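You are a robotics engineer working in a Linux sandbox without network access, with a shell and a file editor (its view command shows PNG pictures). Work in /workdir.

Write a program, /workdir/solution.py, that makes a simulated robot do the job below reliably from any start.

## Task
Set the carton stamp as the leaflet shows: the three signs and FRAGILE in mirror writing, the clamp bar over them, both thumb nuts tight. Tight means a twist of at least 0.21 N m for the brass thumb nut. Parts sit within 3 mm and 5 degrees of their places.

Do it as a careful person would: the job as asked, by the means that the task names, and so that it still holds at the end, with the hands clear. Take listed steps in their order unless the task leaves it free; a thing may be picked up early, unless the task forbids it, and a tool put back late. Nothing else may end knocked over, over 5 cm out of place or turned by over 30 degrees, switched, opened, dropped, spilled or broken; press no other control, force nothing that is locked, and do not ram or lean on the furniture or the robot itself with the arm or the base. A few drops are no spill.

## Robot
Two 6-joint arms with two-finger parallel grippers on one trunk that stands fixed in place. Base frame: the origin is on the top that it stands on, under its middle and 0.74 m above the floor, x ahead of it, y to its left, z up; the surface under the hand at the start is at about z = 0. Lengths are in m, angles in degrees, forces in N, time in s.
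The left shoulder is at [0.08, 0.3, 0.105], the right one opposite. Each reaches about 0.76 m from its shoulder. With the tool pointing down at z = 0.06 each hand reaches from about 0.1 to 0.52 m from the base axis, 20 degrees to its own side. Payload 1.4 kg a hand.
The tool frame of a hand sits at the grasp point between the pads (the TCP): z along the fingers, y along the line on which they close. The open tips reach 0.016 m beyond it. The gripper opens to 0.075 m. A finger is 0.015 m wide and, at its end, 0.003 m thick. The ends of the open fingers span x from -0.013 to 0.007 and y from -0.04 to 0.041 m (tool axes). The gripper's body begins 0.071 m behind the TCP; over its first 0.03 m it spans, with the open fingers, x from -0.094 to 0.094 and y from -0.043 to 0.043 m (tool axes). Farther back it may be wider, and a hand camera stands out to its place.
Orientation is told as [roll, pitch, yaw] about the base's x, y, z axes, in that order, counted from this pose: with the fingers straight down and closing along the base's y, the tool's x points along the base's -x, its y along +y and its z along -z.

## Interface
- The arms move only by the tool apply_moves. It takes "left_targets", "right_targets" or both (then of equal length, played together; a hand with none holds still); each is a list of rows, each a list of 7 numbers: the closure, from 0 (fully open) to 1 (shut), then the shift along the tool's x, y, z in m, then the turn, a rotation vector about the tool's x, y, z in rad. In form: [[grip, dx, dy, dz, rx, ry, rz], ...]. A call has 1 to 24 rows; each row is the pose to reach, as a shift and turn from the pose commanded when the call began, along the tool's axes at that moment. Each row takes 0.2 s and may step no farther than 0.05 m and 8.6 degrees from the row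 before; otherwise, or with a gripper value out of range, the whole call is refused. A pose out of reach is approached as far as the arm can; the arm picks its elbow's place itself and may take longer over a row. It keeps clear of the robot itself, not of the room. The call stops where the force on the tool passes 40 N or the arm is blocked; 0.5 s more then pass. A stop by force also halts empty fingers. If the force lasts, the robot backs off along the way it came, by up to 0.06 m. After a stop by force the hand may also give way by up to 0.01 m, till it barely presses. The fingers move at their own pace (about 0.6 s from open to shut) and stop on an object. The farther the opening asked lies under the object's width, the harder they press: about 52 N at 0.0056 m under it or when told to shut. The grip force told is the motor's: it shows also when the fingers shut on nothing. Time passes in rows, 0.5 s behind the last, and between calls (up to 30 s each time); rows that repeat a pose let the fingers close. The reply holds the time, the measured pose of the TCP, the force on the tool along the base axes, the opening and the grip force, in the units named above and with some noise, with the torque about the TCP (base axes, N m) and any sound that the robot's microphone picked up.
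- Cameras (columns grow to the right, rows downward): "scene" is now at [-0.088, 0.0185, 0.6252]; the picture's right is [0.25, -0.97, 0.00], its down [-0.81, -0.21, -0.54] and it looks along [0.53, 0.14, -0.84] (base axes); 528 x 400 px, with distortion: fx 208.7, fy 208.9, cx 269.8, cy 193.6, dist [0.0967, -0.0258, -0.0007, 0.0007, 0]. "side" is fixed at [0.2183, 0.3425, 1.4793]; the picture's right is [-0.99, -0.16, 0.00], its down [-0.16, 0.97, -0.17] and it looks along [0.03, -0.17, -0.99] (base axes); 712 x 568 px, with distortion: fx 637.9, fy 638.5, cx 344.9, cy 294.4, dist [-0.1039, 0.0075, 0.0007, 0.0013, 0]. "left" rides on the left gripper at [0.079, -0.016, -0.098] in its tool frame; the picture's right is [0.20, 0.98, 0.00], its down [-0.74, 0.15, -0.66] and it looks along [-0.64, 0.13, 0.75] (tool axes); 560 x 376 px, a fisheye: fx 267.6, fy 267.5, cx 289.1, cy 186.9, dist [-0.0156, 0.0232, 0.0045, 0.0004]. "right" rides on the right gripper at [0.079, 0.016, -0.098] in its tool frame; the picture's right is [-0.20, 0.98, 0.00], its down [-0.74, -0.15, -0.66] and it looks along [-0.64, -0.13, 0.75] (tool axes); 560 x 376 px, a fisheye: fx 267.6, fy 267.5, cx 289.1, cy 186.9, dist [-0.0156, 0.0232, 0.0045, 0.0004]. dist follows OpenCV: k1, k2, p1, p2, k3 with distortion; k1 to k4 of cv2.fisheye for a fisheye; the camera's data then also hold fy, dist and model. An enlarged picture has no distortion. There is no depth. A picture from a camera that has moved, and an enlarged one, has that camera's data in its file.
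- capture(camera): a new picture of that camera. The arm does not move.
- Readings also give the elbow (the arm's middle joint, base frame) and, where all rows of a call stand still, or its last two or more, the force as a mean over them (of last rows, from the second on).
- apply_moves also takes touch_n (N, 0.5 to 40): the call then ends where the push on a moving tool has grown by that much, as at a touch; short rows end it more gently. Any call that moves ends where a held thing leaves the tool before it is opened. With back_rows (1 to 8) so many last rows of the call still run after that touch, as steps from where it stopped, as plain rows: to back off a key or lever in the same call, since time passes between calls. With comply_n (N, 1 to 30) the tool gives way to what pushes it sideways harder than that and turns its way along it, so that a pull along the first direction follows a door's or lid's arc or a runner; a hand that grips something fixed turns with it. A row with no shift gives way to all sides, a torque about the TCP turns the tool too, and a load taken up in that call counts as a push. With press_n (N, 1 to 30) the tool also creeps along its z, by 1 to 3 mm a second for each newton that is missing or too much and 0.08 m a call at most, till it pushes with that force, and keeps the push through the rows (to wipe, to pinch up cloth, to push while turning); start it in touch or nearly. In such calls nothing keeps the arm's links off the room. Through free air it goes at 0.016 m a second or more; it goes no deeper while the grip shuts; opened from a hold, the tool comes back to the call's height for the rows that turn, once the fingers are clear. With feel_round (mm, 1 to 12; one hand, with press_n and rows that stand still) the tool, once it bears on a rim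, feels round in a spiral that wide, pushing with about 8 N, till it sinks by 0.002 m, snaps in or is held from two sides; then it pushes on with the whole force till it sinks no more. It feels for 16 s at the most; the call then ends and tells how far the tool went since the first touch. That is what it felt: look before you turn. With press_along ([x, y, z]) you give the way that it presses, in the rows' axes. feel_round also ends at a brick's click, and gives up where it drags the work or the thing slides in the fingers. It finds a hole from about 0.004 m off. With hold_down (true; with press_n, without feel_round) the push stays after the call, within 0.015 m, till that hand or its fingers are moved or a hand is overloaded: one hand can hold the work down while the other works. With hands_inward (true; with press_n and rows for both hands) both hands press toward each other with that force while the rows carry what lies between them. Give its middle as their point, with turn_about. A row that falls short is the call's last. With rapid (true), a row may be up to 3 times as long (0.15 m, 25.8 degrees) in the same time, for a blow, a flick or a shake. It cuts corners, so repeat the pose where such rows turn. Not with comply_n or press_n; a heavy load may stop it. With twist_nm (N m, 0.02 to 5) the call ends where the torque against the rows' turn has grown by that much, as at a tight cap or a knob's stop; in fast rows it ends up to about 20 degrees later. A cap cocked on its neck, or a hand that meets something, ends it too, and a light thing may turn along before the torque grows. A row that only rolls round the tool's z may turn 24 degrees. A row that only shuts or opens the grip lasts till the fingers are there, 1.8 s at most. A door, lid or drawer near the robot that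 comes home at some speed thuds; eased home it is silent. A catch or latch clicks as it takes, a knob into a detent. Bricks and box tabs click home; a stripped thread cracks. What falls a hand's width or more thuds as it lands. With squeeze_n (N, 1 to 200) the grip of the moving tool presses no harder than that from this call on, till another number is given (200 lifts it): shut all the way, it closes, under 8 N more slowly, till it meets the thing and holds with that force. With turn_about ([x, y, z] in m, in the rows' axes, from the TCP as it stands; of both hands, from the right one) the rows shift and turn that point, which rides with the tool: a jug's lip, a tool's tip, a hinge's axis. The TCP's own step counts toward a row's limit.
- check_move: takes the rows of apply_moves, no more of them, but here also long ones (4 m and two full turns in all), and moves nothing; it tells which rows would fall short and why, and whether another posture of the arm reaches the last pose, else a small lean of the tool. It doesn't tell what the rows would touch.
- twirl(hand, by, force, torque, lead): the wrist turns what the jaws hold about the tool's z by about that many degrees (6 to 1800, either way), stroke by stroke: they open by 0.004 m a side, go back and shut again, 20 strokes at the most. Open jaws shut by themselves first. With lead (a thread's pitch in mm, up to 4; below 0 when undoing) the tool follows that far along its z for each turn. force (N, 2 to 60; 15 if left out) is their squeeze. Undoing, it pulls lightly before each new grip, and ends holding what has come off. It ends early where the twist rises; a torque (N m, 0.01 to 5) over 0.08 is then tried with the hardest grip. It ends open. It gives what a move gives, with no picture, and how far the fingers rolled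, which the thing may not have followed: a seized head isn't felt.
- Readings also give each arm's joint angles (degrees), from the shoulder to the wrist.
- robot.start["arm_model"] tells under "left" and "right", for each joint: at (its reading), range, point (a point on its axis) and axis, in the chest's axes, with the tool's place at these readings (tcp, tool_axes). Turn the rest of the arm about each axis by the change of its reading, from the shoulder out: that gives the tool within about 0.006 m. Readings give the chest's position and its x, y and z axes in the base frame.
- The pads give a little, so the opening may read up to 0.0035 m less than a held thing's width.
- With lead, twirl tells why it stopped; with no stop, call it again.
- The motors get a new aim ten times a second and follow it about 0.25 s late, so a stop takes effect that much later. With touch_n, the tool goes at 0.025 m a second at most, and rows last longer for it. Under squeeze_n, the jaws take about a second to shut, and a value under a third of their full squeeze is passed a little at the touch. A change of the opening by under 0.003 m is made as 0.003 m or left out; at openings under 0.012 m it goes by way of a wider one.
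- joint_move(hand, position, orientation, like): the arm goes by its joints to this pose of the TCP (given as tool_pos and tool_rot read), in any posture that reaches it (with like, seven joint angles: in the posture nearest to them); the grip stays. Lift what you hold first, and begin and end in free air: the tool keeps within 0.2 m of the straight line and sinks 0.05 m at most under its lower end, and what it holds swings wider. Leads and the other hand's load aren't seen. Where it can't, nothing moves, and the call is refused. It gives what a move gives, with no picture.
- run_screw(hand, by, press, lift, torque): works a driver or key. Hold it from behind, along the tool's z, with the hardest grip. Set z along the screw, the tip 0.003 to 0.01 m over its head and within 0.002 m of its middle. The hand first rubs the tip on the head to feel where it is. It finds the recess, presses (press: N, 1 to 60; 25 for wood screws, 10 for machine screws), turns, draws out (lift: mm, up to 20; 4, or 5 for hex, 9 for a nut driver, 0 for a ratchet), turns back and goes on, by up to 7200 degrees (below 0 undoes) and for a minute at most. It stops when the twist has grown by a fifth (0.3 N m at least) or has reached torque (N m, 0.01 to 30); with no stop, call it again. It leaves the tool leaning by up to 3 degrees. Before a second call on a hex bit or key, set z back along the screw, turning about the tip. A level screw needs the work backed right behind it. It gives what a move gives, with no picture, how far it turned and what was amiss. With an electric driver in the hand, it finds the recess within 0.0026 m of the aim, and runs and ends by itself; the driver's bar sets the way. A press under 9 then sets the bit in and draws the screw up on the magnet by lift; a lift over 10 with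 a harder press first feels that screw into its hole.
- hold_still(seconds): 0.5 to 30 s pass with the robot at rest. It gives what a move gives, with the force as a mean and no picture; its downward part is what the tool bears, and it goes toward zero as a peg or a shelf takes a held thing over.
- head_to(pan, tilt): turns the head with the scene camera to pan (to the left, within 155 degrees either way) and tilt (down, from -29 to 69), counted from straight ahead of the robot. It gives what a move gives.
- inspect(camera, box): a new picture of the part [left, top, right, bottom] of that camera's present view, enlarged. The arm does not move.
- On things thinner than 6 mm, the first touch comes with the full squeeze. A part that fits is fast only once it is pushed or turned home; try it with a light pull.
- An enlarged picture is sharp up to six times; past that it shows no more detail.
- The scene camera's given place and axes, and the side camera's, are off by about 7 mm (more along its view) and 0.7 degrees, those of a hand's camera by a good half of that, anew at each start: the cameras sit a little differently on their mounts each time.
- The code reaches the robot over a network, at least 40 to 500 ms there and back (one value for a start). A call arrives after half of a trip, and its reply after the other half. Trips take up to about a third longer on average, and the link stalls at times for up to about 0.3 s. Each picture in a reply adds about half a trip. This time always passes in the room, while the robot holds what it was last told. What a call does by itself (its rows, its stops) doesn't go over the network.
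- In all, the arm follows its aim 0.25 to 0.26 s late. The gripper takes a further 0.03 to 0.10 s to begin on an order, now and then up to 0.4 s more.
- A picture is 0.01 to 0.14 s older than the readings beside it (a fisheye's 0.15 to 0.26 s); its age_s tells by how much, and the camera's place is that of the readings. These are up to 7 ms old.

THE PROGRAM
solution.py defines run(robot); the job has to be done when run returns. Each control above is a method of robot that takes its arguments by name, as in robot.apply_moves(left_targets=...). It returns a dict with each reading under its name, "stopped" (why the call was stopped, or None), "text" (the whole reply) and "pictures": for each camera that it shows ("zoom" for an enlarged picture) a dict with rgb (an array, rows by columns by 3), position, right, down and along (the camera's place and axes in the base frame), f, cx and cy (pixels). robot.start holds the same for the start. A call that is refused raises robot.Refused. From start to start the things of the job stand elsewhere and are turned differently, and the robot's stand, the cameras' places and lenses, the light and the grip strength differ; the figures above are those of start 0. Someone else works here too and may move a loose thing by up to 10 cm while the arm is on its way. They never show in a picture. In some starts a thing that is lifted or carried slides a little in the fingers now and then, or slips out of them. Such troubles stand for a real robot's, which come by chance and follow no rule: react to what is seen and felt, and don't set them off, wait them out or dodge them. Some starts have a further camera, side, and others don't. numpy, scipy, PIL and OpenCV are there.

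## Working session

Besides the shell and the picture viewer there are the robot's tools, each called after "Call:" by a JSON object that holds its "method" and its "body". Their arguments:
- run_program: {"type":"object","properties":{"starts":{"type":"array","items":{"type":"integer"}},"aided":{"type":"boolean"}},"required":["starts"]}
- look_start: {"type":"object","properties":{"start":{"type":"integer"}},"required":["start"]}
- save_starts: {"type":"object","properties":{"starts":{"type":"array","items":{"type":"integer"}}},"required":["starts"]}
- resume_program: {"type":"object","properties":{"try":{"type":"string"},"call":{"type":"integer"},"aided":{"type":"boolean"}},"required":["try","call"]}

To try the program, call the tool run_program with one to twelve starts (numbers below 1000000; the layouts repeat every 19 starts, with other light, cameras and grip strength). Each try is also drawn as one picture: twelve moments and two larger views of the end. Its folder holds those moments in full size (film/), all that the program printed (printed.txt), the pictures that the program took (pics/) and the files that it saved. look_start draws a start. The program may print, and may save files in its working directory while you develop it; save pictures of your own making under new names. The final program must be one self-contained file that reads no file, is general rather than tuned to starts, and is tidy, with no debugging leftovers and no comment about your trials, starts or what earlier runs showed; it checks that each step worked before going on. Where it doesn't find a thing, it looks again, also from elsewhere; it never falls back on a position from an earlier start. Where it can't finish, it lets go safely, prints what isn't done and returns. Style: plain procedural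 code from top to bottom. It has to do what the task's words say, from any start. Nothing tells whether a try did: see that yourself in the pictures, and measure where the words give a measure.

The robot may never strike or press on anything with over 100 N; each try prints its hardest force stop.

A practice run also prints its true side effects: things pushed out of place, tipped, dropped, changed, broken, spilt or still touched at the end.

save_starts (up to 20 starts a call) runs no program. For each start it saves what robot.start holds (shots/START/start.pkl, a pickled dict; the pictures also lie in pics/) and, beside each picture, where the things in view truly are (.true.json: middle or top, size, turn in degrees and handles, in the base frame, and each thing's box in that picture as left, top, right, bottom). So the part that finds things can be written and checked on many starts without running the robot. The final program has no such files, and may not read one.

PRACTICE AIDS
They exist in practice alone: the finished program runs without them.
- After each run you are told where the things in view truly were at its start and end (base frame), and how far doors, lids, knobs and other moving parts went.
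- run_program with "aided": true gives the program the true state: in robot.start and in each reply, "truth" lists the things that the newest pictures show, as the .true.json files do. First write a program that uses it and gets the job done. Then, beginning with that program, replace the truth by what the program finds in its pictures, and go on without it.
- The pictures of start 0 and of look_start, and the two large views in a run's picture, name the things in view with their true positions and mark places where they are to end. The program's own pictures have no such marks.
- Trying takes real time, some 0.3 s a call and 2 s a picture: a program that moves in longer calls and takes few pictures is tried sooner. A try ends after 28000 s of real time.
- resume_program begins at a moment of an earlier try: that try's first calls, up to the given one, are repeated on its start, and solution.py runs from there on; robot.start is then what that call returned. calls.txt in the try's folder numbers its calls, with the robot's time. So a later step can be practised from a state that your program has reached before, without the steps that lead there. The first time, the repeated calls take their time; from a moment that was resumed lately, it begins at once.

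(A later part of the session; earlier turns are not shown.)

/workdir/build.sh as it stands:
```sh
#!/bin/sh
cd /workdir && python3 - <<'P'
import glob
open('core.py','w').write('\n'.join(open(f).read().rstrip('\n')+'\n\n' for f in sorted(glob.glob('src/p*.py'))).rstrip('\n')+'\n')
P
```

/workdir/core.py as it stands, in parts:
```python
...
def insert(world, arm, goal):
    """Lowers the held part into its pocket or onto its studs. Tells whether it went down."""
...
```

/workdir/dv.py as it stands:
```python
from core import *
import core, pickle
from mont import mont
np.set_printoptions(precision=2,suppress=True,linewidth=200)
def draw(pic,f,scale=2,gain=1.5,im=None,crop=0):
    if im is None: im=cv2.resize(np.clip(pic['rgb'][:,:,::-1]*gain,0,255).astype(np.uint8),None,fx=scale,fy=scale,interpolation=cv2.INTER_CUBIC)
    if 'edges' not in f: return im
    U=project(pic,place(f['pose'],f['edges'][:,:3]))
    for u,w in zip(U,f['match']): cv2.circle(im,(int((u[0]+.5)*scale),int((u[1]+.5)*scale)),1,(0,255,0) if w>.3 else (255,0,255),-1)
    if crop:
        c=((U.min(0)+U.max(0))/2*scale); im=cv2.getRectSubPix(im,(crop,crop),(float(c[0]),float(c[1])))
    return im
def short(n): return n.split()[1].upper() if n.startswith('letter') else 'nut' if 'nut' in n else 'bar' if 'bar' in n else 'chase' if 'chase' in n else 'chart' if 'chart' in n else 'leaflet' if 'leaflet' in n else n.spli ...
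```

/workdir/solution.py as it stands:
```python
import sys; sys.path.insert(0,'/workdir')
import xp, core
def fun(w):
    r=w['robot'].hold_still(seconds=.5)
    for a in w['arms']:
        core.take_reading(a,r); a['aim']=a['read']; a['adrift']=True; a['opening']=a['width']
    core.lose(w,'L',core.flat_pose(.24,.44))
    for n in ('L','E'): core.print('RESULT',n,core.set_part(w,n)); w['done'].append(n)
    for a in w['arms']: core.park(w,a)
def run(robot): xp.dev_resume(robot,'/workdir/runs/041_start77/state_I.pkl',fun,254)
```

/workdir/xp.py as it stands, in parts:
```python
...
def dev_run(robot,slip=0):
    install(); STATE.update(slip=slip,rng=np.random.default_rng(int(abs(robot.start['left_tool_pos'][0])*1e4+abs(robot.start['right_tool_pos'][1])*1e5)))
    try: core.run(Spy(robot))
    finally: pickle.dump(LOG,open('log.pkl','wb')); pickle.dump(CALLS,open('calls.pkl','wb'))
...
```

Call:
{"method": "resume_program", "body": {"try": "041_start77", "call": 254, "aided": true}}

```text
start 77: the program ran to its end; ended at 718 s after 113 calls; force stops 0; side effects: none; picture: runs/042_start77/film.png
truly, at the start (base frame, m): letter f type block middle [0.471, 0.623, 0.014], turned 81.0 degrees; letter r type block middle [0.197, 0.236, 0.014], turned 105.0 degrees; letter a type block middle [0.256, 0.49, 0.014], turned -152.0 degrees; letter g type block middle [0.12, 0.635, 0.014], turned -117.0 degrees; letter i type block middle [0.353, 0.551, 0.014], turned -20.0 degrees; letter l type block middle [0.11, 0.525, 0.014], turned 135.0 degrees; letter e type block middle [0.428, 0.533, 0.014], turned -117.0 degrees; arrows type block middle [0.343, -0.114, 0.014], turned 42.0 degrees; umbrella type block middle [0.449, 0.039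, 0.014], turned -6.0 degrees; glass type block middle [0.341, -0.027, 0.014], turned 138.0 degrees; clamp bar middle [0.459, 0.262, 0.009], turned -93.0 degrees; brass thumb nut middle [0.309, 0.037, 0.006], turned -167.0 degrees; brass thumb nut middle [0.192, 0.119, 0.006], turned 91.0 degrees; letter p type block middle [0.275, 0.544, 0.014], turned 0.0 degrees; letter k type block middle [0.407, 0.61, 0.014], turned -90.0 degrees; type setting chart middle [0.623, 0.024, 0.107], turned -78.0 degrees
truly, at the end (base frame, m): letter f type block middle [0.294, 0.174, 0.019], turned -90.0 degrees; letter r type block middle [0.294, 0.199, 0.019], turned -90.0 degrees; letter a type block middle [0.294, 0.224, 0.019], turned -90.0 degrees; letter g type block middle [0.294, 0.25, 0.019], turned -91.0 degrees; letter i type block middle [0.294, 0.275, 0.019], turned 90.0 degrees; letter l type block middle [0.294, 0.301, 0.019], turned -91.0 degrees; letter e type block middle [0.294, 0.326, 0.019], turned -91.0 degrees; arrows type block middle [0.353, 0.192, 0.019], turned -90.0 degrees; umbrella type block middle [0.353, 0.25, 0.019], turned -90.0 degrees; glass type block middle [0.353, 0.308, 0.019], turned -90.0 degrees; clamp bar middle [0.459, 0.262, 0.009], turned -93.0 degrees; brass thumb nut middle [0.309, 0.037, 0.006], turned -167.0 degrees; brass thumb nut middle [0.192, 0.119, 0.006], turned 91.0 degrees; letter p type block middle [0.275, 0.544, 0.014], turned 0.0 degrees; letter k type block middle [0.407, 0.61, 0.014], turned -90.0 degrees; iron type chase middle [0.327, 0.25, 0.015], turned -90.0 degrees
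[295] LOST or tipped L 0.0289 96
[345] RESULT L True
[366] RESULT E True
```

```bash
cd /workdir && for d in runs/041_start*; do echo "$(basename $d): $(grep -c ' line ' $d/trace.txt) lines, sunk $(grep -c sunk $d/trace.txt), PLAN $(grep -c ' PLAN' $d/trace.txt), nutlooks $(grep -c '   nut ' $d/trace.txt), wrench $(grep wrench $d/trace.txt | awk '{printf "%s/%s ", $4,$5}') | $(grep -o 'SEARCH.*\|SQUEEZED\|NOT SET.*\|TOO CLOSE.*\|REVIEW.*\|SHORT\|REFUSED' $d/trace.txt | sort | uniq -c | tr -s ' \n' ' ')"; done; grep -h "is_set" runs/041_*/trace.txt | awk '{print $5, $6}' | python3 -c "
import sys,numpy as np
a=np.array([l.split() for l in sys.stdin],float); print('is_set share min',np.sort(a[:,0])[:5],'across max',np.sort(a[:,1])[-5:])"; grep -h " held " runs/041_*/trace.txt | grep -v nut| awk '{print $5}' | sort -n | head -5 | xargs; grep -h "   nut " runs/041_*/trace.txt | awk '{print $4}' | sort -n | head -8 | xargs;  grep -h "] chase " runs/041_*/trace.txt | awk '{print $4}' | sort -n | head -8 | xargs
```

```text
041_start70: 40 lines, sunk 15, PLAN 17, nutlooks 31, wrench 16/0.55 14/0.52  |  1 SEARCH bar 
041_start71: 23 lines, sunk 17, PLAN 18, nutlooks 35, wrench 18/0.63 18/0.55  | 
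041_start72: 44 lines, sunk 16, PLAN 16, nutlooks 28, wrench 18/0.57 20/0.61  | 
041_start73: 32 lines, sunk 15, PLAN 18, nutlooks 30, wrench 18/0.54 36/0.12 16/0.52  |  1 SEARCH arrows 
041_start74: 50 lines, sunk 23, PLAN 19, nutlooks 28, wrench 18/0.53 18/0.54  |  1 SEARCH F 
041_start75: 28 lines, sunk 14, PLAN 17, nutlooks 29, wrench 18/0.56 20/0.52  |  1 SEARCH umbrella 
041_start76: 24 lines, sunk 14, PLAN 16, nutlooks 29, wrench 16/0.51 18/0.58  |  1 SEARCH R 
041_start77: 16 lines, sunk 8, PLAN 25, nutlooks 0, wrench  |  15 SEARCH L 
041_start78: 34 lines, sunk 15, PLAN 17, nutlooks 28, wrench 18/0.51 16/0.55  | 
041_start79: 33 lines, sunk 15, PLAN 17, nutlooks 29, wrench 16/0.54 20/0.55  | 
041_start80: 37 lines, sunk 16, PLAN 19, nutlooks 30, wrench 18/0.54 16/0.51  |  1 SEARCH glass 
041_start81: 40 lines, sunk 18, PLAN 16, nutlooks 32, wrench 16/0.54 18/0.56  |  1 SEARCH glass 
is_set share min [0.38 0.41 0.42 0.42 0.42] across max [1.3 1.3 1.3 1.4 1.4]
stopped stopped 0.36 0.38 0.39
0.58 0.59 0.59 0.6 0.6 0.61 0.61 0.61
0.47 0.48 0.49 0.49 0.5 0.53 0.54 0.55
```

```bash
cd /workdir && grep "PLAN\|sunk\|nudge\|is_set" runs/041_start74/trace.txt | cut -c1-135 | awk '/PLAN/{if(n>2)printf "%s",buf; buf=""; n=0} /sunk/{n++} {buf=buf $0 "\n"} END{if(n>2)printf "%s",buf}'; for f in runs/03[389]_*/trace.txt runs/041_*/trace.txt; do grep "PLAN\|sunk" $f | awk '/PLAN/{if(n)print name, n; n=0; name=$4} /sunk/{n++} END{if(n)print name,n}'; done | awk '{k=($1=="bar"?"bar":($1=="first"||$1=="second")?"nut":length($1)==1?"letter":"sign"); c[k" "$2]++} END{for(i in c)print i,c[i]}' | sort | xargs -d'\n' printf "%s; "
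```

```text
[169 272] PLAN F 272.3 left 270 0.0 [ 0.29 -0.03  0.01]
[181 294]   nudge [-0.2  0.1]
[187 310]   sunk [[-0.9, -0.2, 7.8], [-0.9, -0.3, 8.0]] [3.0, -3.5, 7.5] None
[191 315]   nudge [-0.6  0.5]
[193 321]   sunk [[0.2, 0.6, 2.6], [0.2, 0.5, 2.5]] [-0.9, 1.6, 3.2] None
[197 325]   nudge [-0.1 -0.8]
[205 346]   sunk [[-0.5, -1.3, 7.9], [-0.6, -1.2, 7.9]] [3.6, -5.4, 9.0] None
[209 350]   nudge [0.4 0.9]
[213 361]   sunk [[0.5, 0.5, -0.9], [0.5, 0.5, -1.0]] [-0.2, 0.9, 4.0] None
[217 364] is_set F 0.59 0.6 [[0.3, -0.4, 0.2], [0.3, -0.4, 0.0]]
[555 779] PLAN first nut 779.0 left 60 0.0 [0.32 0.17 0.02]
[568 807]   nudge [0.3 0.6]
[570 812]   sunk [[-0.9, 1.3, 3.1]] [2.4, 0.9, 8.5] None
[575 817]   nudge [-0.1  1. ]
[581 832]   sunk [[-1.1, 0.7, 3.3]] [1.2, 0.9, 7.4] None
[586 836]   nudge [ 0.3 -0.4]
[588 842]   sunk [[-0.7, -0.2, 2.8]] [3.3, 0.2, 8.3] None
[593 846]   nudge [0.9 1.4]
[597 857]   sunk [[0.2, 1.9, 3.0]] [1.4, 0.9, 7.8] None
[602 861]   nudge [-0.7  0.5]
[606 872]   sunk [[-1.5, 0.4, 3.0]] [1.6, 1.0, 8.1] None
[611 876]   nudge [1.1 0.1]
[615 886]   sunk [[0.6, -0.3, -0.4]] [-0.5, 0.9, 4.5] None
bar 1 32; bar 2 1; bar 3 1; letter 1 216; letter 2 13; letter 3 7; letter 4 7; nut 1 52; nut 2 8; nut 3 5; nut 4 1; nut 6 1; sign 1 106; sign 3 2; 
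```

```bash
cd /workdir && cp -r src v/src_042 && ./build.sh && python3 mkfinal.py && cp final.py solution.py && cp final.py v/final_043.py && grep -n "DEV\|truth\|open(\|pickle\|/workdir" solution.py; python3 -m pyflakes solution.py 2>&1 | head; grep -n "^ *#" solution.py | cut -c1-160
```

```text
unused ['run']
2239 lines; long: []
prints ['print("Stopped early:", repr(error))', 'print("Not done: " + ", ".join(not_done(world)) if not_done(world) else "The stamp is set.")'] False
python3.13: No module named pyflakes
22:# ---------------------------------------------------------------- poses and cameras
124:# ---------------------------------------------------------------- fitting shapes to edges
125:# An edge point is a row: place (3), tangent (3), outward direction (3), the mix of red, green
126:# and blue that grows outward across the edge (3; zeros for any change), and a weight.
313:# ---------------------------------------------------------------- the parts
315:# Outlines of the red faces in mm (right, up) as seen from above; holes run clockwise.
356:# A block's frame: x toward the top of its glyph, y to the left, z up from its sole.
359:# The chase's frame: x from the letters toward the signs, y to the left, z up from its sole.
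366:# The bar's frame: y along it, z up from its sole. The nut's frame: z up from its sole.
370:# The bar's place on the chase, and a nut's height where its thread starts and where it is home.
373:# Sections of a finger in the tool frame, in mm: z, least x, greatest x, thickness.
378:# ---------------------------------------------------------------- the parts' edges
545:# ---------------------------------------------------------------- the arms
546:# A "read" pose is one as the motors tell it and as the rows command it. All other poses are true
547:# ones, in a frame in which the table top is z = 0. Each arm's measured errors link the two.
555:# By friction a joint stays put within SLACK of its aim, and it ends a slow move LAG behind it.
560:# The expected size of an arm's errors: its stand (6), joint zeros (6), sag (3), camera mount (6).
707:# ---------------------------------------------------------------- finding the parts in a picture
708:# Each picture carries "eye", the camera's true pose, "covers", the solids that hide things from
709:# it (in its frame), and "doubt", how far off the eye may be in m and in degrees.
949:# ---------------------------------------------------------------- finding a part that has fallen
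950:# Wood, red and brass are all warmer in colour than the table and the chase. A stray is a warm
951:# patch that no known part explains.
1058:# ---------------------------------------------------------------- the hand cameras
1128:# ---------------------------------------------------------------- moving about
1131:# The cards at the back stand at least this far behind the chase's middle, and they lean away
1132:# from the robot by this many m for each m of height.
1307:# ---------------------------------------------------------------- keeping track of the parts
1522:# ---------------------------------------------------------------- choosing grasps
1523:# A grasp holds the arm, the tool's pose in the part's frame, the part's width between the
1524:# fingers, the opening on the way down, a cost, and the pose in which it puts the part down.
1806:# ---------------------------------------------------------------- picking up and putting down
1939:# ---------------------------------------------------------------- setting the parts
1941:# Twists in N m as the motors tell them; their friction adds up to 0.15 to the nut's own.
2174:# ---------------------------------------------------------------- the job
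```

Call:
{"method": "run_program", "body": {"starts": [101,102,103,104,105,106,107,108,109,110,111,112]}}

```text
start 101: the program ran to its end; ended at 1574 s after 670 calls; force stops 0; side effects: none; picture: runs/043_start101/film.png
truly, at the start (base frame, m): letter f type block middle [0.507, 0.051, 0.014], turned -133.0 degrees; letter r type block middle [0.331, 0.313, 0.014], turned 105.0 degrees; letter a type block middle [0.389, 0.206, 0.014], turned -48.0 degrees; letter g type block middle [0.461, 0.236, 0.014], turned 108.0 degrees; letter i type block middle [0.15, 0.019, 0.014], turned -160.0 degrees; letter l type block middle [0.464, 0.312, 0.014], turned 65.0 degrees; letter e type block middle [0.259, 0.2, 0.014], turned -81.0 degrees; arrows type block middle [0.485, -0.235, 0.014], turned 8.0 degrees; umbrella type block middle [0.183, -0.394, 0.014], turned 69.0 degrees; glass type block middle [0.174, -0.086, 0.014], turned -7.0 degrees; clamp bar middle [0.435, -0.014, 0.009], turned 95.0 degrees; brass thumb nut middle [0.499, -0.096, 0.006], turned -27.0 degrees; brass thumb nut middle [0.331, -0.431, 0.006], turned 53.0 degrees; letter k type block middle [0.407, 0.31, 0.014], turned -90.0 degrees; letter p type block middle [0.275, 0.244, 0.014], turned 0.0 degrees; type setting chart middle [0.664, -0.292, 0.107], turned -82.0 degrees
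truly, at the end (base frame, m): letter f type block middle [0.294, -0.126, 0.019], turned -90.0 degrees; letter r type block middle [0.294, -0.1, 0.019], turned -90.0 degrees; letter a type block middle [0.294, -0.075, 0.019], turned -90.0 degrees; letter g type block middle [0.294, -0.05, 0.019], turned -90.0 degrees; letter i type block middle [0.294, -0.024, 0.019], turned -90.0 degrees; letter l type block middle [0.294, 0.001, 0.019], turned -91.0 degrees; letter e type block middle [0.294, 0.026, 0.019], turned -91.0 degrees; arrows type block middle [0.352, -0.108, 0.019], turned -90.0 degrees; umbrella type block middle [0.353, -0.05, 0.019], turned -90.0 degrees; glass type block middle [0.353, 0.008, 0.019], turned -90.0 degrees; clamp bar middle [0.32, -0.05, 0.022], turned 90.0 degrees; brass thumb nut middle [0.32, 0.078, 0.025], turned -6.0 degrees; brass thumb nut middle [0.32, -0.178, 0.025], turned 151.0 degrees; letter p type block middle [0.275, 0.244, 0.014], turned 0.0 degrees; letter k type block middle [0.407, 0.31, 0.014], turned -90.0 degrees
The stamp is set.

start 102: the program ran to its end; ended at 1417 s after 784 calls; force stops 0; side effects: none; picture: runs/043_start102/film.png
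truly, at the start (base frame, m): letter f type block middle [0.056, 0.14, 0.014], turned -2.0 degrees; letter r type block middle [0.131, 0.231, 0.014], turned 81.0 degrees; letter a type block middle [0.245, 0.045, 0.014], turned -23.0 degrees; letter g type block middle [0.438, 0.093, 0.014], turned 19.0 degrees; letter i type block middle [0.497, 0.129, 0.014], turned 61.0 degrees; letter l type block middle [0.321, 0.177, 0.014], turned -172.0 degrees; letter e type block middle [0.384, 0.051, 0.014], turned 138.0 degrees; arrows type block middle [0.182, -0.228, 0.014], turned 17.0 degrees; umbrella type block middle [0.235, -0.379, 0.014], turned -145.0 degrees; glass type block middle [0.455, -0.361, 0.014], turned -136.0 degrees; clamp bar middle [0.473, -0.138, 0.009], turned 78.0 degrees; brass thumb nut middle [0.441, -0.515, 0.006], turned 99.0 degrees; brass thumb nut middle [0.366, -0.378, 0.006], turned -179.0 degrees; letter k type block middle [0.407, 0.21, 0.014], turned -90.0 degrees; iron type chase middle [0.327, -0.15, 0.015], turned -90.0 degrees; letter p type block middle [0.275, 0.144, 0.014], turned 0.0 degrees
truly, at the end (base frame, m): letter f type block middle [0.294, -0.226, 0.019], turned -90.0 degrees; letter r type block middle [0.294, -0.201, 0.019], turned -90.0 degrees; letter a type block middle [0.294, -0.175, 0.019], turned -90.0 degrees; letter g type block middle [0.294, -0.15, 0.019], turned -90.0 degrees; letter i type block middle [0.294, -0.124, 0.019], turned -90.0 degrees; letter l type block middle [0.294, -0.099, 0.019], turned -90.0 degrees; letter e type block middle [0.294, -0.074, 0.019], turned -90.0 degrees; arrows type block middle [0.353, -0.208, 0.019], turned -90.0 degrees; umbrella type block middle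 [0.353, -0.15, 0.019], turned -90.0 degrees; glass type block middle [0.353, -0.092, 0.019], turned -90.0 degrees; clamp bar middle [0.319, -0.149, 0.022], turned 90.0 degrees; brass thumb nut middle [0.32, -0.022, 0.025], turned 140.0 degrees; brass thumb nut middle [0.32, -0.278, 0.025], turned -113.0 degrees; letter p type block middle [0.275, 0.144, 0.014], turned 0.0 degrees; iron type chase middle [0.327, -0.15, 0.015], turned -90.0 degrees
The stamp is set.

start 103: the program ran to its end; ended at 1386 s after 708 calls; force stops 0; side effects: none; picture: runs/043_start103/film.png
truly, at the start (base frame, m): letter f type block middle [0.441, 0.399, 0.014], turned -31.0 degrees; letter r type block middle [0.342, 0.19, 0.014], turned -54.0 degrees; letter a type block middle [0.497, 0.226, 0.014], turned -74.0 degrees; letter g type block middle [0.251, 0.318, 0.014], turned 33.0 degrees; letter i type block middle [0.423, 0.225, 0.014], turned -14.0 degrees; letter l type block middle [0.366, 0.242, 0.014], turned -4.0 degrees; letter e type block middle [0.23, 0.108, 0.014], turned 26.0 degrees; arrows type block middle [0.217, -0.22, 0.014], turned 68.0 degrees; umbrella type block middle [0.147, -0.369, 0.014], turned -84.0 degrees; glass type block middle [0.363, -0.319, 0.014], turned -96.0 degrees; clamp bar middle [0.475, 0.033, 0.009], turned 79.0 degrees; brass thumb nut middle [0.475, -0.145, 0.006], turned -150.0 degrees; brass thumb nut middle [0.323, -0.479, 0.006], turned 45.0 degrees; letter k type block middle [0.407, 0.31, 0.014], turned -90.0 degrees; letter p type block middle [0.275, 0.244, 0.014], turned 0.0 degrees; type setting chart middle [0.646, -0.263, 0.107], turned -88.0 degrees
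truly, at the end (base frame, m): letter f type block middle [0.294, -0.126, 0.019], turned -90.0 degrees; letter r type block middle [0.294, -0.1, 0.019], turned -90.0 degrees; letter a type block middle [0.294, -0.075, 0.019], turned -90.0 degrees; letter g type block middle [0.294, -0.05, 0.019], turned -90.0 degrees; letter i type block middle [0.294, -0.025, 0.019], turned -90.0 degrees; letter l type block middle [0.294, 0.001, 0.019], turned -90.0 degrees; letter e type block middle [0.294, 0.026, 0.019], turned -90.0 degrees; arrows type block middle [0.352, -0.108, 0.019], turned -90.0 degrees; umbrella type block middle [0.353, -0.05, 0.019], turned -90.0 degrees; glass type block middle [0.353, 0.008, 0.019], turned -90.0 degrees; clamp bar middle [0.32, -0.05, 0.022], turned 90.0 degrees; brass thumb nut middle [0.32, 0.078, 0.025], turned 83.0 degrees; brass thumb nut middle [0.32, -0.178, 0.025], turned 149.0 degrees; letter p type block middle [0.275, 0.244, 0.014], turned 0.0 degrees; letter k type block middle [0.407, 0.31, 0.014], turned -90.0 degrees
The stamp is set.

start 104: the program ran to its end; ended at 1364 s after 761 calls; force stops 0; side effects: none; picture: runs/043_start104/film.png
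truly, at the start (base frame, m): letter f type block middle [0.385, 0.241, 0.014], turned 152.0 degrees; letter r type block middle [0.173, 0.459, 0.014], turned 153.0 degrees; letter a type block middle [0.139, 0.233, 0.014], turned -92.0 degrees; letter g type block middle [0.314, 0.27, 0.014], turned -158.0 degrees; letter i type block middle [0.495, 0.43, 0.014], turned -159.0 degrees; letter l type block middle [0.435, 0.301, 0.014], turned -61.0 degrees; letter e type block middle [0.215, 0.38, 0.014], turned -38.0 degrees; arrows type block middle [0.207, -0.268, 0.014], turned -63.0 degrees; umbrella type block middle [0.197, -0.119, 0.014], turned 125.0 degrees; glass type block middle [0.316, -0.247, 0.014], turned -15.0 degrees; clamp bar middle [0.489, 0.0, 0.009], turned 81.0 degrees; brass thumb nut middle [0.362, -0.144, 0.006], turned 17.0 degrees; brass thumb nut middle [0.22, -0.028, 0.006], turned -114.0 degrees; letter k type block middle [0.407, 0.41, 0.014], turned -90.0 degrees; letter p type block middle [0.275, 0.344, 0.014], turned 0.0 degrees; type setting chart middle [0.624, -0.193, 0.107], turned -90.0 degrees
truly, at the end (base frame, m): letter f type block middle [0.294, -0.026, 0.019], turned -90.0 degrees; letter r type block middle [0.294, -0.001, 0.019], turned -90.0 degrees; letter a type block middle [0.294, 0.025, 0.019], turned -90.0 degrees; letter g type block middle [0.294, 0.05, 0.019], turned -90.0 degrees; letter i type block middle [0.294, 0.075, 0.019], turned 90.0 degrees; letter l type block middle [0.294, 0.1, 0.019], turned -90.0 degrees; letter e type block middle [0.294, 0.126, 0.019], turned -90.0 degrees; arrows type block middle [0.353, -0.008, 0.019], turned -90.0 degrees; umbrella type block middle [0.353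, 0.05, 0.019], turned -90.0 degrees; glass type block middle [0.353, 0.108, 0.019], turned -90.0 degrees; clamp bar middle [0.32, 0.049, 0.022], turned 90.0 degrees; brass thumb nut middle [0.32, -0.078, 0.025], turned 103.0 degrees; brass thumb nut middle [0.32, 0.178, 0.025], turned -79.0 degrees; letter p type block middle [0.275, 0.343, 0.014], turned 0.0 degrees; letter k type block middle [0.407, 0.41, 0.014], turned -90.0 degrees
The stamp is set.

start 105: the program ran to its end; ended at 1332 s after 657 calls; force stops 0; side effects: none; picture: runs/043_start105/film.png
truly, at the start (base frame, m): letter f type block middle [0.221, 0.38, 0.014], turned 156.0 degrees; letter r type block middle [0.427, 0.342, 0.014], turned 44.0 degrees; letter a type block middle [0.509, 0.24, 0.014], turned 65.0 degrees; letter g type block middle [0.211, -0.017, 0.014], turned -111.0 degrees; letter i type block middle [0.512, 0.024, 0.014], turned -87.0 degrees; letter l type block middle [0.211, 0.073, 0.014], turned 41.0 degrees; letter e type block middle [0.306, 0.46, 0.014], turned 109.0 degrees; arrows type block middle [0.474, -0.249, 0.014], turned 102.0 degrees; umbrella type block middle [0.381, -0.164, 0.014], turned -6.0 degrees; glass type block middle [0.268, -0.286, 0.014], turned -87.0 degrees; clamp bar middle [0.438, 0.078, 0.009], turned -96.0 degrees; brass thumb nut middle [0.479, -0.34, 0.006], turned 44.0 degrees; brass thumb nut middle [0.35, -0.397, 0.006], turned 46.0 degrees; letter k type block middle [0.407, 0.41, 0.014], turned -90.0 degrees; letter p type block middle [0.275, 0.344, 0.014], turned 0.0 degrees; carton stamp leaflet middle [0.65, 0.266, 0.133], turned -88.0 degrees
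truly, at the end (base frame, m): letter f type block middle [0.294, -0.026, 0.019], turned -90.0 degrees; letter r type block middle [0.294, -0.001, 0.019], turned -90.0 degrees; letter a type block middle [0.294, 0.024, 0.019], turned -90.0 degrees; letter g type block middle [0.294, 0.05, 0.019], turned -90.0 degrees; letter i type block middle [0.294, 0.075, 0.019], turned -89.0 degrees; letter l type block middle [0.294, 0.101, 0.019], turned -90.0 degrees; letter e type block middle [0.294, 0.126, 0.019], turned -90.0 degrees; arrows type block middle [0.353, -0.008, 0.019], turned -90.0 degrees; umbrella type block middle [0.353, 0.05, 0.019], turned -90.0 degrees; glass type block middle [0.353, 0.108, 0.019], turned -90.0 degrees; clamp bar middle [0.319, 0.05, 0.022], turned -90.0 degrees; brass thumb nut middle [0.32, 0.178, 0.025], turned 98.0 degrees; brass thumb nut middle [0.32, -0.078, 0.025], turned 135.0 degrees; letter p type block middle [0.275, 0.344, 0.014], turned 0.0 degrees; letter k type block middle [0.407, 0.41, 0.014], turned -90.0 degrees
The stamp is set.

start 106: the program ran to its end; ended at 205 s after 101 calls; force stops 0; side effects: none; picture: runs/043_start106/film.png
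truly, at the start (base frame, m): letter f type block middle [0.502, 0.205, 0.014], turned -171.0 degrees; letter r type block middle [0.237, 0.162, 0.014], turned 179.0 degrees; letter a type block middle [0.179, 0.293, 0.014], turned -169.0 degrees; letter g type block middle [0.326, 0.181, 0.014], turned -167.0 degrees; letter i type block middle [0.265, 0.359, 0.014], turned -8.0 degrees; letter l type block middle [0.42, 0.052, 0.014], turned 83.0 degrees; letter e type block middle [0.375, 0.265, 0.014], turned 21.0 degrees; arrows type block middle [0.346, -0.361, 0.014], turned -39.0 degrees; umbrella type block middle [0.153, -0.358, 0.014], turned 96.0 degrees; glass type block middle [0.461, -0.23, 0.014], turned -52.0 degrees; clamp bar middle [0.492, -0.024, 0.009], turned 84.0 degrees; brass thumb nut middle [0.367, -0.248, 0.006], turned 26.0 degrees; brass thumb nut middle [0.212, -0.243, 0.006], turned 25.0 degrees; letter k type block middle [0.407, 0.31, 0.014], turned -90.0 degrees; letter p type block middle [0.275, 0.244, 0.014], turned 0.0 degrees; type setting chart middle [0.672, -0.282, 0.107], turned -95.0 degrees
truly, at the end (base frame, m): letter f type block middle [0.502, 0.205, 0.014], turned -171.0 degrees; letter r type block middle [0.237, 0.162, 0.014], turned 179.0 degrees; letter a type block middle [0.179, 0.293, 0.014], turned -169.0 degrees; letter g type block middle [0.326, 0.181, 0.014], turned -167.0 degrees; letter i type block middle [0.265, 0.359, 0.014], turned -8.0 degrees; letter l type block middle [0.42, 0.052, 0.014], turned 83.0 degrees; letter e type block middle [0.375, 0.265, 0.014], turned 21.0 degrees; arrows type block middle [0.346, -0.361, 0.014], turned -39.0 degrees; umbrella type block middle [0.153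, -0.358, 0.014], turned 96.0 degrees; glass type block middle [0.461, -0.23, 0.014], turned -52.0 degrees; clamp bar middle [0.492, -0.024, 0.009], turned 84.0 degrees; brass thumb nut middle [0.367, -0.248, 0.006], turned 26.0 degrees; brass thumb nut middle [0.212, -0.243, 0.006], turned 25.0 degrees; letter p type block middle [0.275, 0.244, 0.014], turned 0.0 degrees; letter k type block middle [0.407, 0.31, 0.014], turned -90.0 degrees
Not done: glass, umbrella, arrows, F, R, A, G, I, L, E, bar, first nut, second nut

start 107: the program ran to its end; ended at 1425 s after 709 calls; force stops 0; side effects: none; picture: runs/043_start107/film.png
truly, at the start (base frame, m): letter f type block middle [0.187, 0.151, 0.014], turned -111.0 degrees; letter r type block middle [0.194, -0.023, 0.014], turned -100.0 degrees; letter a type block middle [0.276, 0.297, 0.014], turned -92.0 degrees; letter g type block middle [0.483, 0.276, 0.014], turned 23.0 degrees; letter i type block middle [0.496, 0.063, 0.014], turned -151.0 degrees; letter l type block middle [0.345, 0.308, 0.014], turned -133.0 degrees; letter e type block middle [0.437, 0.214, 0.014], turned 6.0 degrees; arrows type block middle [0.17, -0.311, 0.014], turned -92.0 degrees; umbrella type block middle [0.14, -0.085, 0.014], turned 90.0 degrees; glass type block middle [0.288, -0.511, 0.014], turned -82.0 degrees; clamp bar middle [0.416, 0.034, 0.009], turned -90.0 degrees; brass thumb nut middle [0.352, -0.305, 0.006], turned 45.0 degrees; brass thumb nut middle [0.362, -0.377, 0.006], turned -66.0 degrees; letter k type block middle [0.407, 0.31, 0.014], turned -90.0 degrees; letter p type block middle [0.275, 0.244, 0.014], turned 0.0 degrees; type setting chart middle [0.623,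 -0.304, 0.107], turned -75.0 degrees
truly, at the end (base frame, m): letter f type block middle [0.294, -0.126, 0.019], turned -90.0 degrees; letter r type block middle [0.294, -0.101, 0.019], turned -90.0 degrees; letter a type block middle [0.294, -0.075, 0.019], turned -91.0 degrees; letter g type block middle [0.294, -0.05, 0.019], turned -90.0 degrees; letter i type block middle [0.294, -0.024, 0.019], turned 90.0 degrees; letter l type block middle [0.294, 0.001, 0.019], turned -90.0 degrees; letter e type block middle [0.294, 0.026, 0.019], turned -90.0 degrees; arrows type block middle [0.352, -0.108, 0.019], turned -90.0 degrees; umbrella type block middle [0.353, -0.05, 0.019], turned -90.0 degrees; glass type block middle [0.353, 0.008, 0.019], turned -90.0 degrees; clamp bar middle [0.319, -0.049, 0.022], turned -90.0 degrees; brass thumb nut middle [0.32, -0.178, 0.025], turned 147.0 degrees; brass thumb nut middle [0.32, 0.078, 0.025], turned -39.0 degrees; letter p type block middle [0.275, 0.244, 0.014], turned 0.0 degrees; letter k type block middle [0.407, 0.31, 0.014], turned -90.0 degrees
The stamp is set.

start 108: the program ran to its end; ended at 1775 s after 936 calls; force stops 0; side effects: none; picture: runs/043_start108/film.png
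truly, at the start (base frame, m): letter f type block middle [0.409, 0.238, 0.014], turned -67.0 degrees; letter r type block middle [0.361, 0.48, 0.014], turned 163.0 degrees; letter a type block middle [0.37, 0.364, 0.014], turned 153.0 degrees; letter g type block middle [0.379, 0.307, 0.014], turned -34.0 degrees; letter i type block middle [0.43, 0.002, 0.014], turned 52.0 degrees; letter l type block middle [0.182, 0.276, 0.014], turned -64.0 degrees; letter e type block middle [0.272, 0.23, 0.014], turned 77.0 degrees; arrows type block middle [0.085, -0.123, 0.014], turned -8.0 degrees; umbrella type block middle [0.324, -0.263, 0.014], turned -99.0 degrees; glass type block middle [0.216, -0.06, 0.014], turned 30.0 degrees; clamp bar middle [0.498, 0.244, 0.009], turned -86.0 degrees; brass thumb nut middle [0.405, -0.268, 0.006], turned -168.0 degrees; brass thumb nut middle [0.276, -0.358, 0.006], turned 149.0 degrees; letter k type block middle [0.407, 0.41, 0.014], turned -90.0 degrees; letter p type block middle [0.275, 0.344, 0.014], turned 0.0 degrees; type setting chart middle [0.594, -0.163, 0.107], turned -87.0 degrees
truly, at the end (base frame, m): letter f type block middle [0.294, -0.026, 0.019], turned -90.0 degrees; letter r type block middle [0.294, 0.0, 0.019], turned -90.0 degrees; letter a type block middle [0.294, 0.025, 0.019], turned -90.0 degrees; letter g type block middle [0.294, 0.05, 0.019], turned -90.0 degrees; letter i type block middle [0.294, 0.076, 0.019], turned 90.0 degrees; letter l type block middle [0.294, 0.101, 0.019], turned -90.0 degrees; letter e type block middle [0.294, 0.126, 0.019], turned -90.0 degrees; arrows type block middle [0.353, -0.008, 0.019], turned -90.0 degrees; umbrella type block middle [0.353,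 0.05, 0.019], turned -90.0 degrees; glass type block middle [0.353, 0.108, 0.019], turned -90.0 degrees; clamp bar middle [0.32, 0.051, 0.022], turned -90.0 degrees; brass thumb nut middle [0.319, -0.078, 0.025], turned -47.0 degrees; brass thumb nut middle [0.32, 0.178, 0.025], turned -171.0 degrees; letter p type block middle [0.275, 0.344, 0.014], turned 0.0 degrees; letter k type block middle [0.407, 0.41, 0.014], turned -90.0 degrees
The stamp is set.

start 109: the program ran to its end; ended at 1289 s after 731 calls; force stops 0; side effects: none; picture: runs/043_start109/film.png
truly, at the start (base frame, m): letter f type block middle [0.172, 0.003, 0.014], turned 48.0 degrees; letter r type block middle [0.225, 0.216, 0.014], turned -25.0 degrees; letter a type block middle [0.261, 0.292, 0.014], turned -78.0 degrees; letter g type block middle [0.345, 0.268, 0.014], turned -118.0 degrees; letter i type block middle [0.314, 0.399, 0.014], turned -161.0 degrees; letter l type block middle [0.298, 0.488, 0.014], turned -3.0 degrees; letter e type block middle [0.411, 0.3, 0.014], turned -22.0 degrees; arrows type block middle [0.41, -0.16, 0.014], turned -174.0 degrees; umbrella type block middle [0.527, -0.35, 0.014], turned -97.0 degrees; glass type block middle [0.526, -0.109, 0.014], turned 43.0 degrees; clamp bar middle [0.437, 0.031, 0.009], turned -96.0 degrees; brass thumb nut middle [0.2, -0.304, 0.006], turned -171.0 degrees; brass thumb nut middle [0.22, -0.203, 0.006], turned -69.0 degrees; letter k type block middle [0.407, 0.41, 0.014], turned -90.0 degrees; letter p type block middle [0.275, 0.344, 0.014], turned 0.0 degrees; carton stamp leaflet middle [0.602, 0.263, 0.133], turned -88.0 degrees
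truly, at the end (base frame, m): letter f type block middle [0.294, -0.026, 0.019], turned -90.0 degrees; letter r type block middle [0.294, -0.001, 0.019], turned -90.0 degrees; letter a type block middle [0.294, 0.025, 0.019], turned -91.0 degrees; letter g type block middle [0.294, 0.05, 0.019], turned -90.0 degrees; letter i type block middle [0.294, 0.075, 0.019], turned 90.0 degrees; letter l type block middle [0.294, 0.101, 0.019], turned -91.0 degrees; letter e type block middle [0.294, 0.126, 0.019], turned -90.0 degrees; arrows type block middle [0.353, -0.008, 0.019], turned -90.0 degrees; umbrella type block middle [0.353, 0.05, 0.019], turned -90.0 degrees; glass type block middle [0.353, 0.108, 0.019], turned -90.0 degrees; clamp bar middle [0.321, 0.051, 0.022], turned -90.0 degrees; brass thumb nut middle [0.32, -0.078, 0.025], turned -104.0 degrees; brass thumb nut middle [0.32, 0.178, 0.025], turned -23.0 degrees; letter p type block middle [0.275, 0.344, 0.014], turned 0.0 degrees; letter k type block middle [0.407, 0.41, 0.014], turned -90.0 degrees
The stamp is set.

start 110: the program ran to its end; ended at 1412 s after 756 calls; force stops 0; side effects: none; picture: runs/043_start110/film.png
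truly, at the start (base frame, m): letter f type block middle [0.365, 0.208, 0.014], turned -25.0 degrees; letter r type block middle [0.149, 0.073, 0.014], turned 81.0 degrees; letter a type block middle [0.212, 0.064, 0.014], turned 7.0 degrees; letter g type block middle [0.321, 0.409, 0.014], turned 138.0 degrees; letter i type block middle [0.332, 0.156, 0.014], turned 101.0 degrees; letter l type block middle [0.392, 0.264, 0.014], turned -134.0 degrees; letter e type block middle [0.154, 0.139, 0.014], turned -129.0 degrees; arrows type block middle [0.364, -0.388, 0.014], turned 126.0 degrees; umbrella type block middle [0.236, -0.249, 0.014], turned -168.0 degrees; glass type block middle [0.484, -0.353, 0.014], turned 164.0 degrees; clamp bar middle [0.471, 0.045, 0.009], turned -104.0 degrees; brass thumb nut middle [0.319, -0.316, 0.006], turned -26.0 degrees; brass thumb nut middle [0.444, -0.269, 0.006], turned 142.0 degrees; letter k type block middle [0.407, 0.31, 0.014], turned -90.0 degrees; letter p type block middle [0.275, 0.244, 0.014], turned 0.0 degrees; type setting chart middle [0.643, -0.31, 0.107], turned -100.0 degrees
truly, at the end (base frame, m): letter f type block middle [0.294, -0.126, 0.019], turned -89.0 degrees; letter r type block middle [0.294, -0.101, 0.019], turned -90.0 degrees; letter a type block middle [0.294, -0.075, 0.019], turned -91.0 degrees; letter g type block middle [0.294, -0.05, 0.019], turned -90.0 degrees; letter i type block middle [0.294, -0.024, 0.019], turned 90.0 degrees; letter l type block middle [0.294, 0.001, 0.019], turned -90.0 degrees; letter e type block middle [0.294, 0.026, 0.019], turned -91.0 degrees; arrows type block middle [0.352, -0.108, 0.019], turned -90.0 degrees; umbrella type block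 middle [0.353, -0.05, 0.019], turned -90.0 degrees; glass type block middle [0.352, 0.008, 0.019], turned -90.0 degrees; clamp bar middle [0.32, -0.05, 0.022], turned -90.0 degrees; brass thumb nut middle [0.32, -0.178, 0.025], turned 60.0 degrees; brass thumb nut middle [0.32, 0.078, 0.025], turned -151.0 degrees; letter p type block middle [0.275, 0.244, 0.014], turned 0.0 degrees; letter k type block middle [0.407, 0.31, 0.014], turned -90.0 degrees
The stamp is set.

start 111: the program ran to its end; ended at 1429 s after 779 calls; force stops 0; side effects: none; picture: runs/043_start111/film.png
truly, at the start (base frame, m): letter f type block middle [0.154, 0.062, 0.014], turned -35.0 degrees; letter r type block middle [0.193, 0.176, 0.014], turned -155.0 degrees; letter a type block middle [0.306, 0.168, 0.014], turned 149.0 degrees; letter g type block middle [0.447, 0.264, 0.014], turned 50.0 degrees; letter i type block middle [0.371, 0.22, 0.014], turned 107.0 degrees; letter l type block middle [0.235, 0.296, 0.014], turned -168.0 degrees; letter e type block middle [0.406, 0.363, 0.014], turned -64.0 degrees; arrows type block middle [0.186, -0.321, 0.014], turned -8.0 degrees; umbrella type block middle [0.224, -0.455, 0.014], turned 82.0 degrees; glass type block middle [0.179, -0.154, 0.014], turned 78.0 degrees; clamp bar middle [0.436, 0.016, 0.009], turned -88.0 degrees; brass thumb nut middle [0.436, -0.163, 0.006], turned -129.0 degrees; brass thumb nut middle [0.493, -0.431, 0.006], turned -148.0 degrees; letter k type block middle [0.407, 0.31, 0.014], turned -90.0 degrees; letter p type block middle [0.275, 0.244, 0.014], turned 0.0 degrees; type setting chart middle [0.624, -0.314, 0.107], turned -90.0 degrees
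truly, at the end (base frame, m): letter f type block middle [0.294, -0.126, 0.019], turned -90.0 degrees; letter r type block middle [0.294, -0.101, 0.019], turned -90.0 degrees; letter a type block middle [0.294, -0.075, 0.019], turned -90.0 degrees; letter g type block middle [0.294, -0.05, 0.019], turned -91.0 degrees; letter i type block middle [0.294, -0.025, 0.019], turned 89.0 degrees; letter l type block middle [0.294, 0.001, 0.019], turned -90.0 degrees; letter e type block middle [0.294, 0.026, 0.019], turned -91.0 degrees; arrows type block middle [0.353, -0.108, 0.019], turned -90.0 degrees; umbrella type block middle [0.353, -0.05, 0.019], turned -90.0 degrees; glass type block middle [0.353, 0.008, 0.019], turned -90.0 degrees; clamp bar middle [0.32, -0.05, 0.022], turned -90.0 degrees; brass thumb nut middle [0.32, 0.078, 0.025], turned -98.0 degrees; brass thumb nut middle [0.32, -0.178, 0.025], turned -119.0 degrees; letter p type block middle [0.275, 0.244, 0.014], turned 0.0 degrees; letter k type block middle [0.407, 0.31, 0.014], turned -90.0 degrees
The stamp is set.

start 112: the program ran to its end; ended at 1180 s after 688 calls; force stops 0; side effects: none; picture: runs/043_start112/film.png
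truly, at the start (base frame, m): letter f type block middle [0.154, 0.397, 0.014], turned 117.0 degrees; letter r type block middle [0.499, 0.282, 0.014], turned -112.0 degrees; letter a type block middle [0.394, 0.248, 0.014], turned -54.0 degrees; letter g type block middle [0.199, 0.138, 0.014], turned -97.0 degrees; letter i type block middle [0.414, 0.51, 0.014], turned -62.0 degrees; letter l type block middle [0.333, 0.333, 0.014], turned 164.0 degrees; letter e type block middle [0.339, 0.271, 0.014], turned -53.0 degrees; arrows type block middle [0.345, -0.284, 0.014], turned 157.0 degrees; umbrella type block middle [0.249, -0.164, 0.014], turned -49.0 degrees; glass type block middle [0.172, -0.113, 0.014], turned 116.0 degrees; clamp bar middle [0.449, -0.022, 0.009], turned -83.0 degrees; brass thumb nut middle [0.132, -0.24, 0.006], turned -75.0 degrees; brass thumb nut middle [0.332, -0.183, 0.006], turned -47.0 degrees; letter k type block middle [0.407, 0.41, 0.014], turned -90.0 degrees; letter p type block middle [0.275, 0.344, 0.014], turned 0.0 degrees; carton stamp leaflet middle [0.638, 0.258, 0.133], turned -91.0 degrees
truly, at the end (base frame, m): letter f type block middle [0.294, -0.026, 0.019], turned -90.0 degrees; letter r type block middle [0.294, -0.001, 0.019], turned -90.0 degrees; letter a type block middle [0.294, 0.025, 0.019], turned -91.0 degrees; letter g type block middle [0.294, 0.05, 0.019], turned -91.0 degrees; letter i type block middle [0.294, 0.076, 0.019], turned 89.0 degrees; letter l type block middle [0.294, 0.101, 0.019], turned -91.0 degrees; letter e type block middle [0.294, 0.126, 0.019], turned -90.0 degrees; arrows type block middle [0.353, -0.008, 0.019], turned -90.0 degrees; umbrella type block middle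 [0.353, 0.05, 0.019], turned -90.0 degrees; glass type block middle [0.353, 0.108, 0.019], turned -90.0 degrees; clamp bar middle [0.32, 0.05, 0.022], turned -90.0 degrees; brass thumb nut middle [0.32, 0.178, 0.025], turned -111.0 degrees; brass thumb nut middle [0.32, -0.078, 0.025], turned 75.0 degrees; letter p type block middle [0.275, 0.344, 0.014], turned 0.0 degrees; letter k type block middle [0.407, 0.41, 0.014], turned -90.0 degrees
The stamp is set.
```

```bash
cd /workdir; cat > solution.py <<'E'
import sys; sys.path.insert(0,'/workdir')
import xp, core
def run(robot):
    core.do_steps=lambda w: None
    xp.dev_run(robot)
E
```

```text
(no output)
```

Call:
{"method": "run_program", "body": {"starts": [106], "aided": true}}

```text
start 106: the program ran to its end; ended at 202 s after 101 calls; force stops 0; side effects: none; picture: runs/044_start106/film.png
truly, at the start (base frame, m): letter f type block middle [0.502, 0.205, 0.014], turned -171.0 degrees; letter r type block middle [0.237, 0.162, 0.014], turned 179.0 degrees; letter a type block middle [0.179, 0.293, 0.014], turned -169.0 degrees; letter g type block middle [0.326, 0.181, 0.014], turned -167.0 degrees; letter i type block middle [0.265, 0.359, 0.014], turned -8.0 degrees; letter l type block middle [0.42, 0.052, 0.014], turned 83.0 degrees; letter e type block middle [0.375, 0.265, 0.014], turned 21.0 degrees; arrows type block middle [0.346, -0.361, 0.014], turned -39.0 degrees; umbrella type block middle [0.153, -0.358, 0.014], turned 96.0 degrees; glass type block middle [0.461, -0.23, 0.014], turned -52.0 degrees; clamp bar middle [0.492, -0.024, 0.009], turned 84.0 degrees; brass thumb nut middle [0.367, -0.248, 0.006], turned 26.0 degrees; brass thumb nut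 middle [0.212, -0.243, 0.006], turned 25.0 degrees; letter k type block middle [0.407, 0.31, 0.014], turned -90.0 degrees; letter p type block middle [0.275, 0.244, 0.014], turned 0.0 degrees; type setting chart middle [0.672, -0.282, 0.107], turned -95.0 degrees
truly, at the end (base frame, m): letter f type block middle [0.502, 0.205, 0.014], turned -171.0 degrees; letter r type block middle [0.237, 0.162, 0.014], turned 179.0 degrees; letter a type block middle [0.179, 0.293, 0.014], turned -169.0 degrees; letter g type block middle [0.326, 0.181, 0.014], turned -167.0 degrees; letter i type block middle [0.265, 0.359, 0.014], turned -8.0 degrees; letter l type block middle [0.42, 0.052, 0.014], turned 83.0 degrees; letter e type block middle [0.375, 0.265, 0.014], turned 21.0 degrees; arrows type block middle [0.346, -0.361, 0.014], turned -39.0 degrees; umbrella type block middle [0.153, -0.358, 0.014], turned 96.0 degrees; glass type block middle [0.461, -0.23, 0.014], turned -52.0 degrees; clamp bar middle [0.492, -0.024, 0.009], turned 84.0 degrees; brass thumb nut middle [0.367, -0.248, 0.006], turned 26.0 degrees; brass thumb nut middle [0.212, -0.243, 0.006], turned 25.0 degrees; letter p type block middle [0.275, 0.244, 0.014], turned 0.0 degrees; letter k type block middle [0.407, 0.31, 0.014], turned -90.0 degrees
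[101] Not done: glass, umbrella, arrows, F, R, A, G, I, L, E, bar, first nut, second nut
```

```bash
cd /workdir && cut -c1-110 runs/044_start106/trace.txt | grep -v calibrated; grep calibrated runs/044_start106/trace.txt | tail -3
```

```text
[19 11] head chase 0.87 [325. -64.  13.]
[23 11]    bar 0.48 120 [491. -39.  -1.] 0
[27 40] sight left True 0.93 416
[29 46] sight left True 0.92 380
[31 52] sight left True 0.68 329
[33 56] sight left True 0.8 386
[35 61] sight left True 0.89 396
[37 66] sight left True 0.88 427
[39 71] sight left True 0.89 429
[45 89] sight right False 0.96 415
[48 96] sight right False 0.75 361
[51 101] sight right False 0.88 416
[54 106] sight right False 0.93 416
[57 112] sight right False 0.94 449
[60 118] sight right False 0.62 286
[63 123] sight right False 0.94 449
[67 133] sight right False 0.95 414
[70 139] sight right False 0.85 350
[73 145] sight right False 0.75 361
[76 150] sight right False 0.82 374
[79 156] sight right False 0.83 288
[82 162] sight right False 0.8 348
[85 167] sight right False 0.88 420
[88 172] sight right False 0.93 416
[91 178] sight right False 0.94 448
[94 184] sight right False 0.62 285
[97 189] sight right False 0.9 221
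[100 195] sight right False 0.94 450
[101 202] Not done: glass, umbrella, arrows, F, R, A, G, I, L, E, bar, first nut, second nut
[35 61] calibrated [0.5 0.8 1.3 0.8 0.5] [ 1.8 -1.1 -0.2  0.6 -0.4 -0.3 -0.7  0.4  0.4  1.8  0.1  0.7 -0.2  0.1 -0.   0.   0.2 -0.  -0.1 -0.5 -0.2]
[37 66] calibrated [0.5 0.8 1.2 0.9 0.7 1.5] [ 1.8 -1.  -0.4  0.7 -0.4 -0.3 -0.7  0.3  0.3  1.9  0.   0.6 -0.2  0.1  0.   0.2  0.6 -0.2 -0.2 -0.4 -0.6]
[39 71] calibrated [0.8 0.7 1.3 0.9 0.9 1.6 0.9] [ 1.8 -1.  -0.3  0.6 -0.5 -0.3 -0.7  0.4  0.4  1.9  0.   0.6 -0.2  0.1 -0.2  0.1  0.8 -0.3 -0.3 -0.4 -0.7]
```

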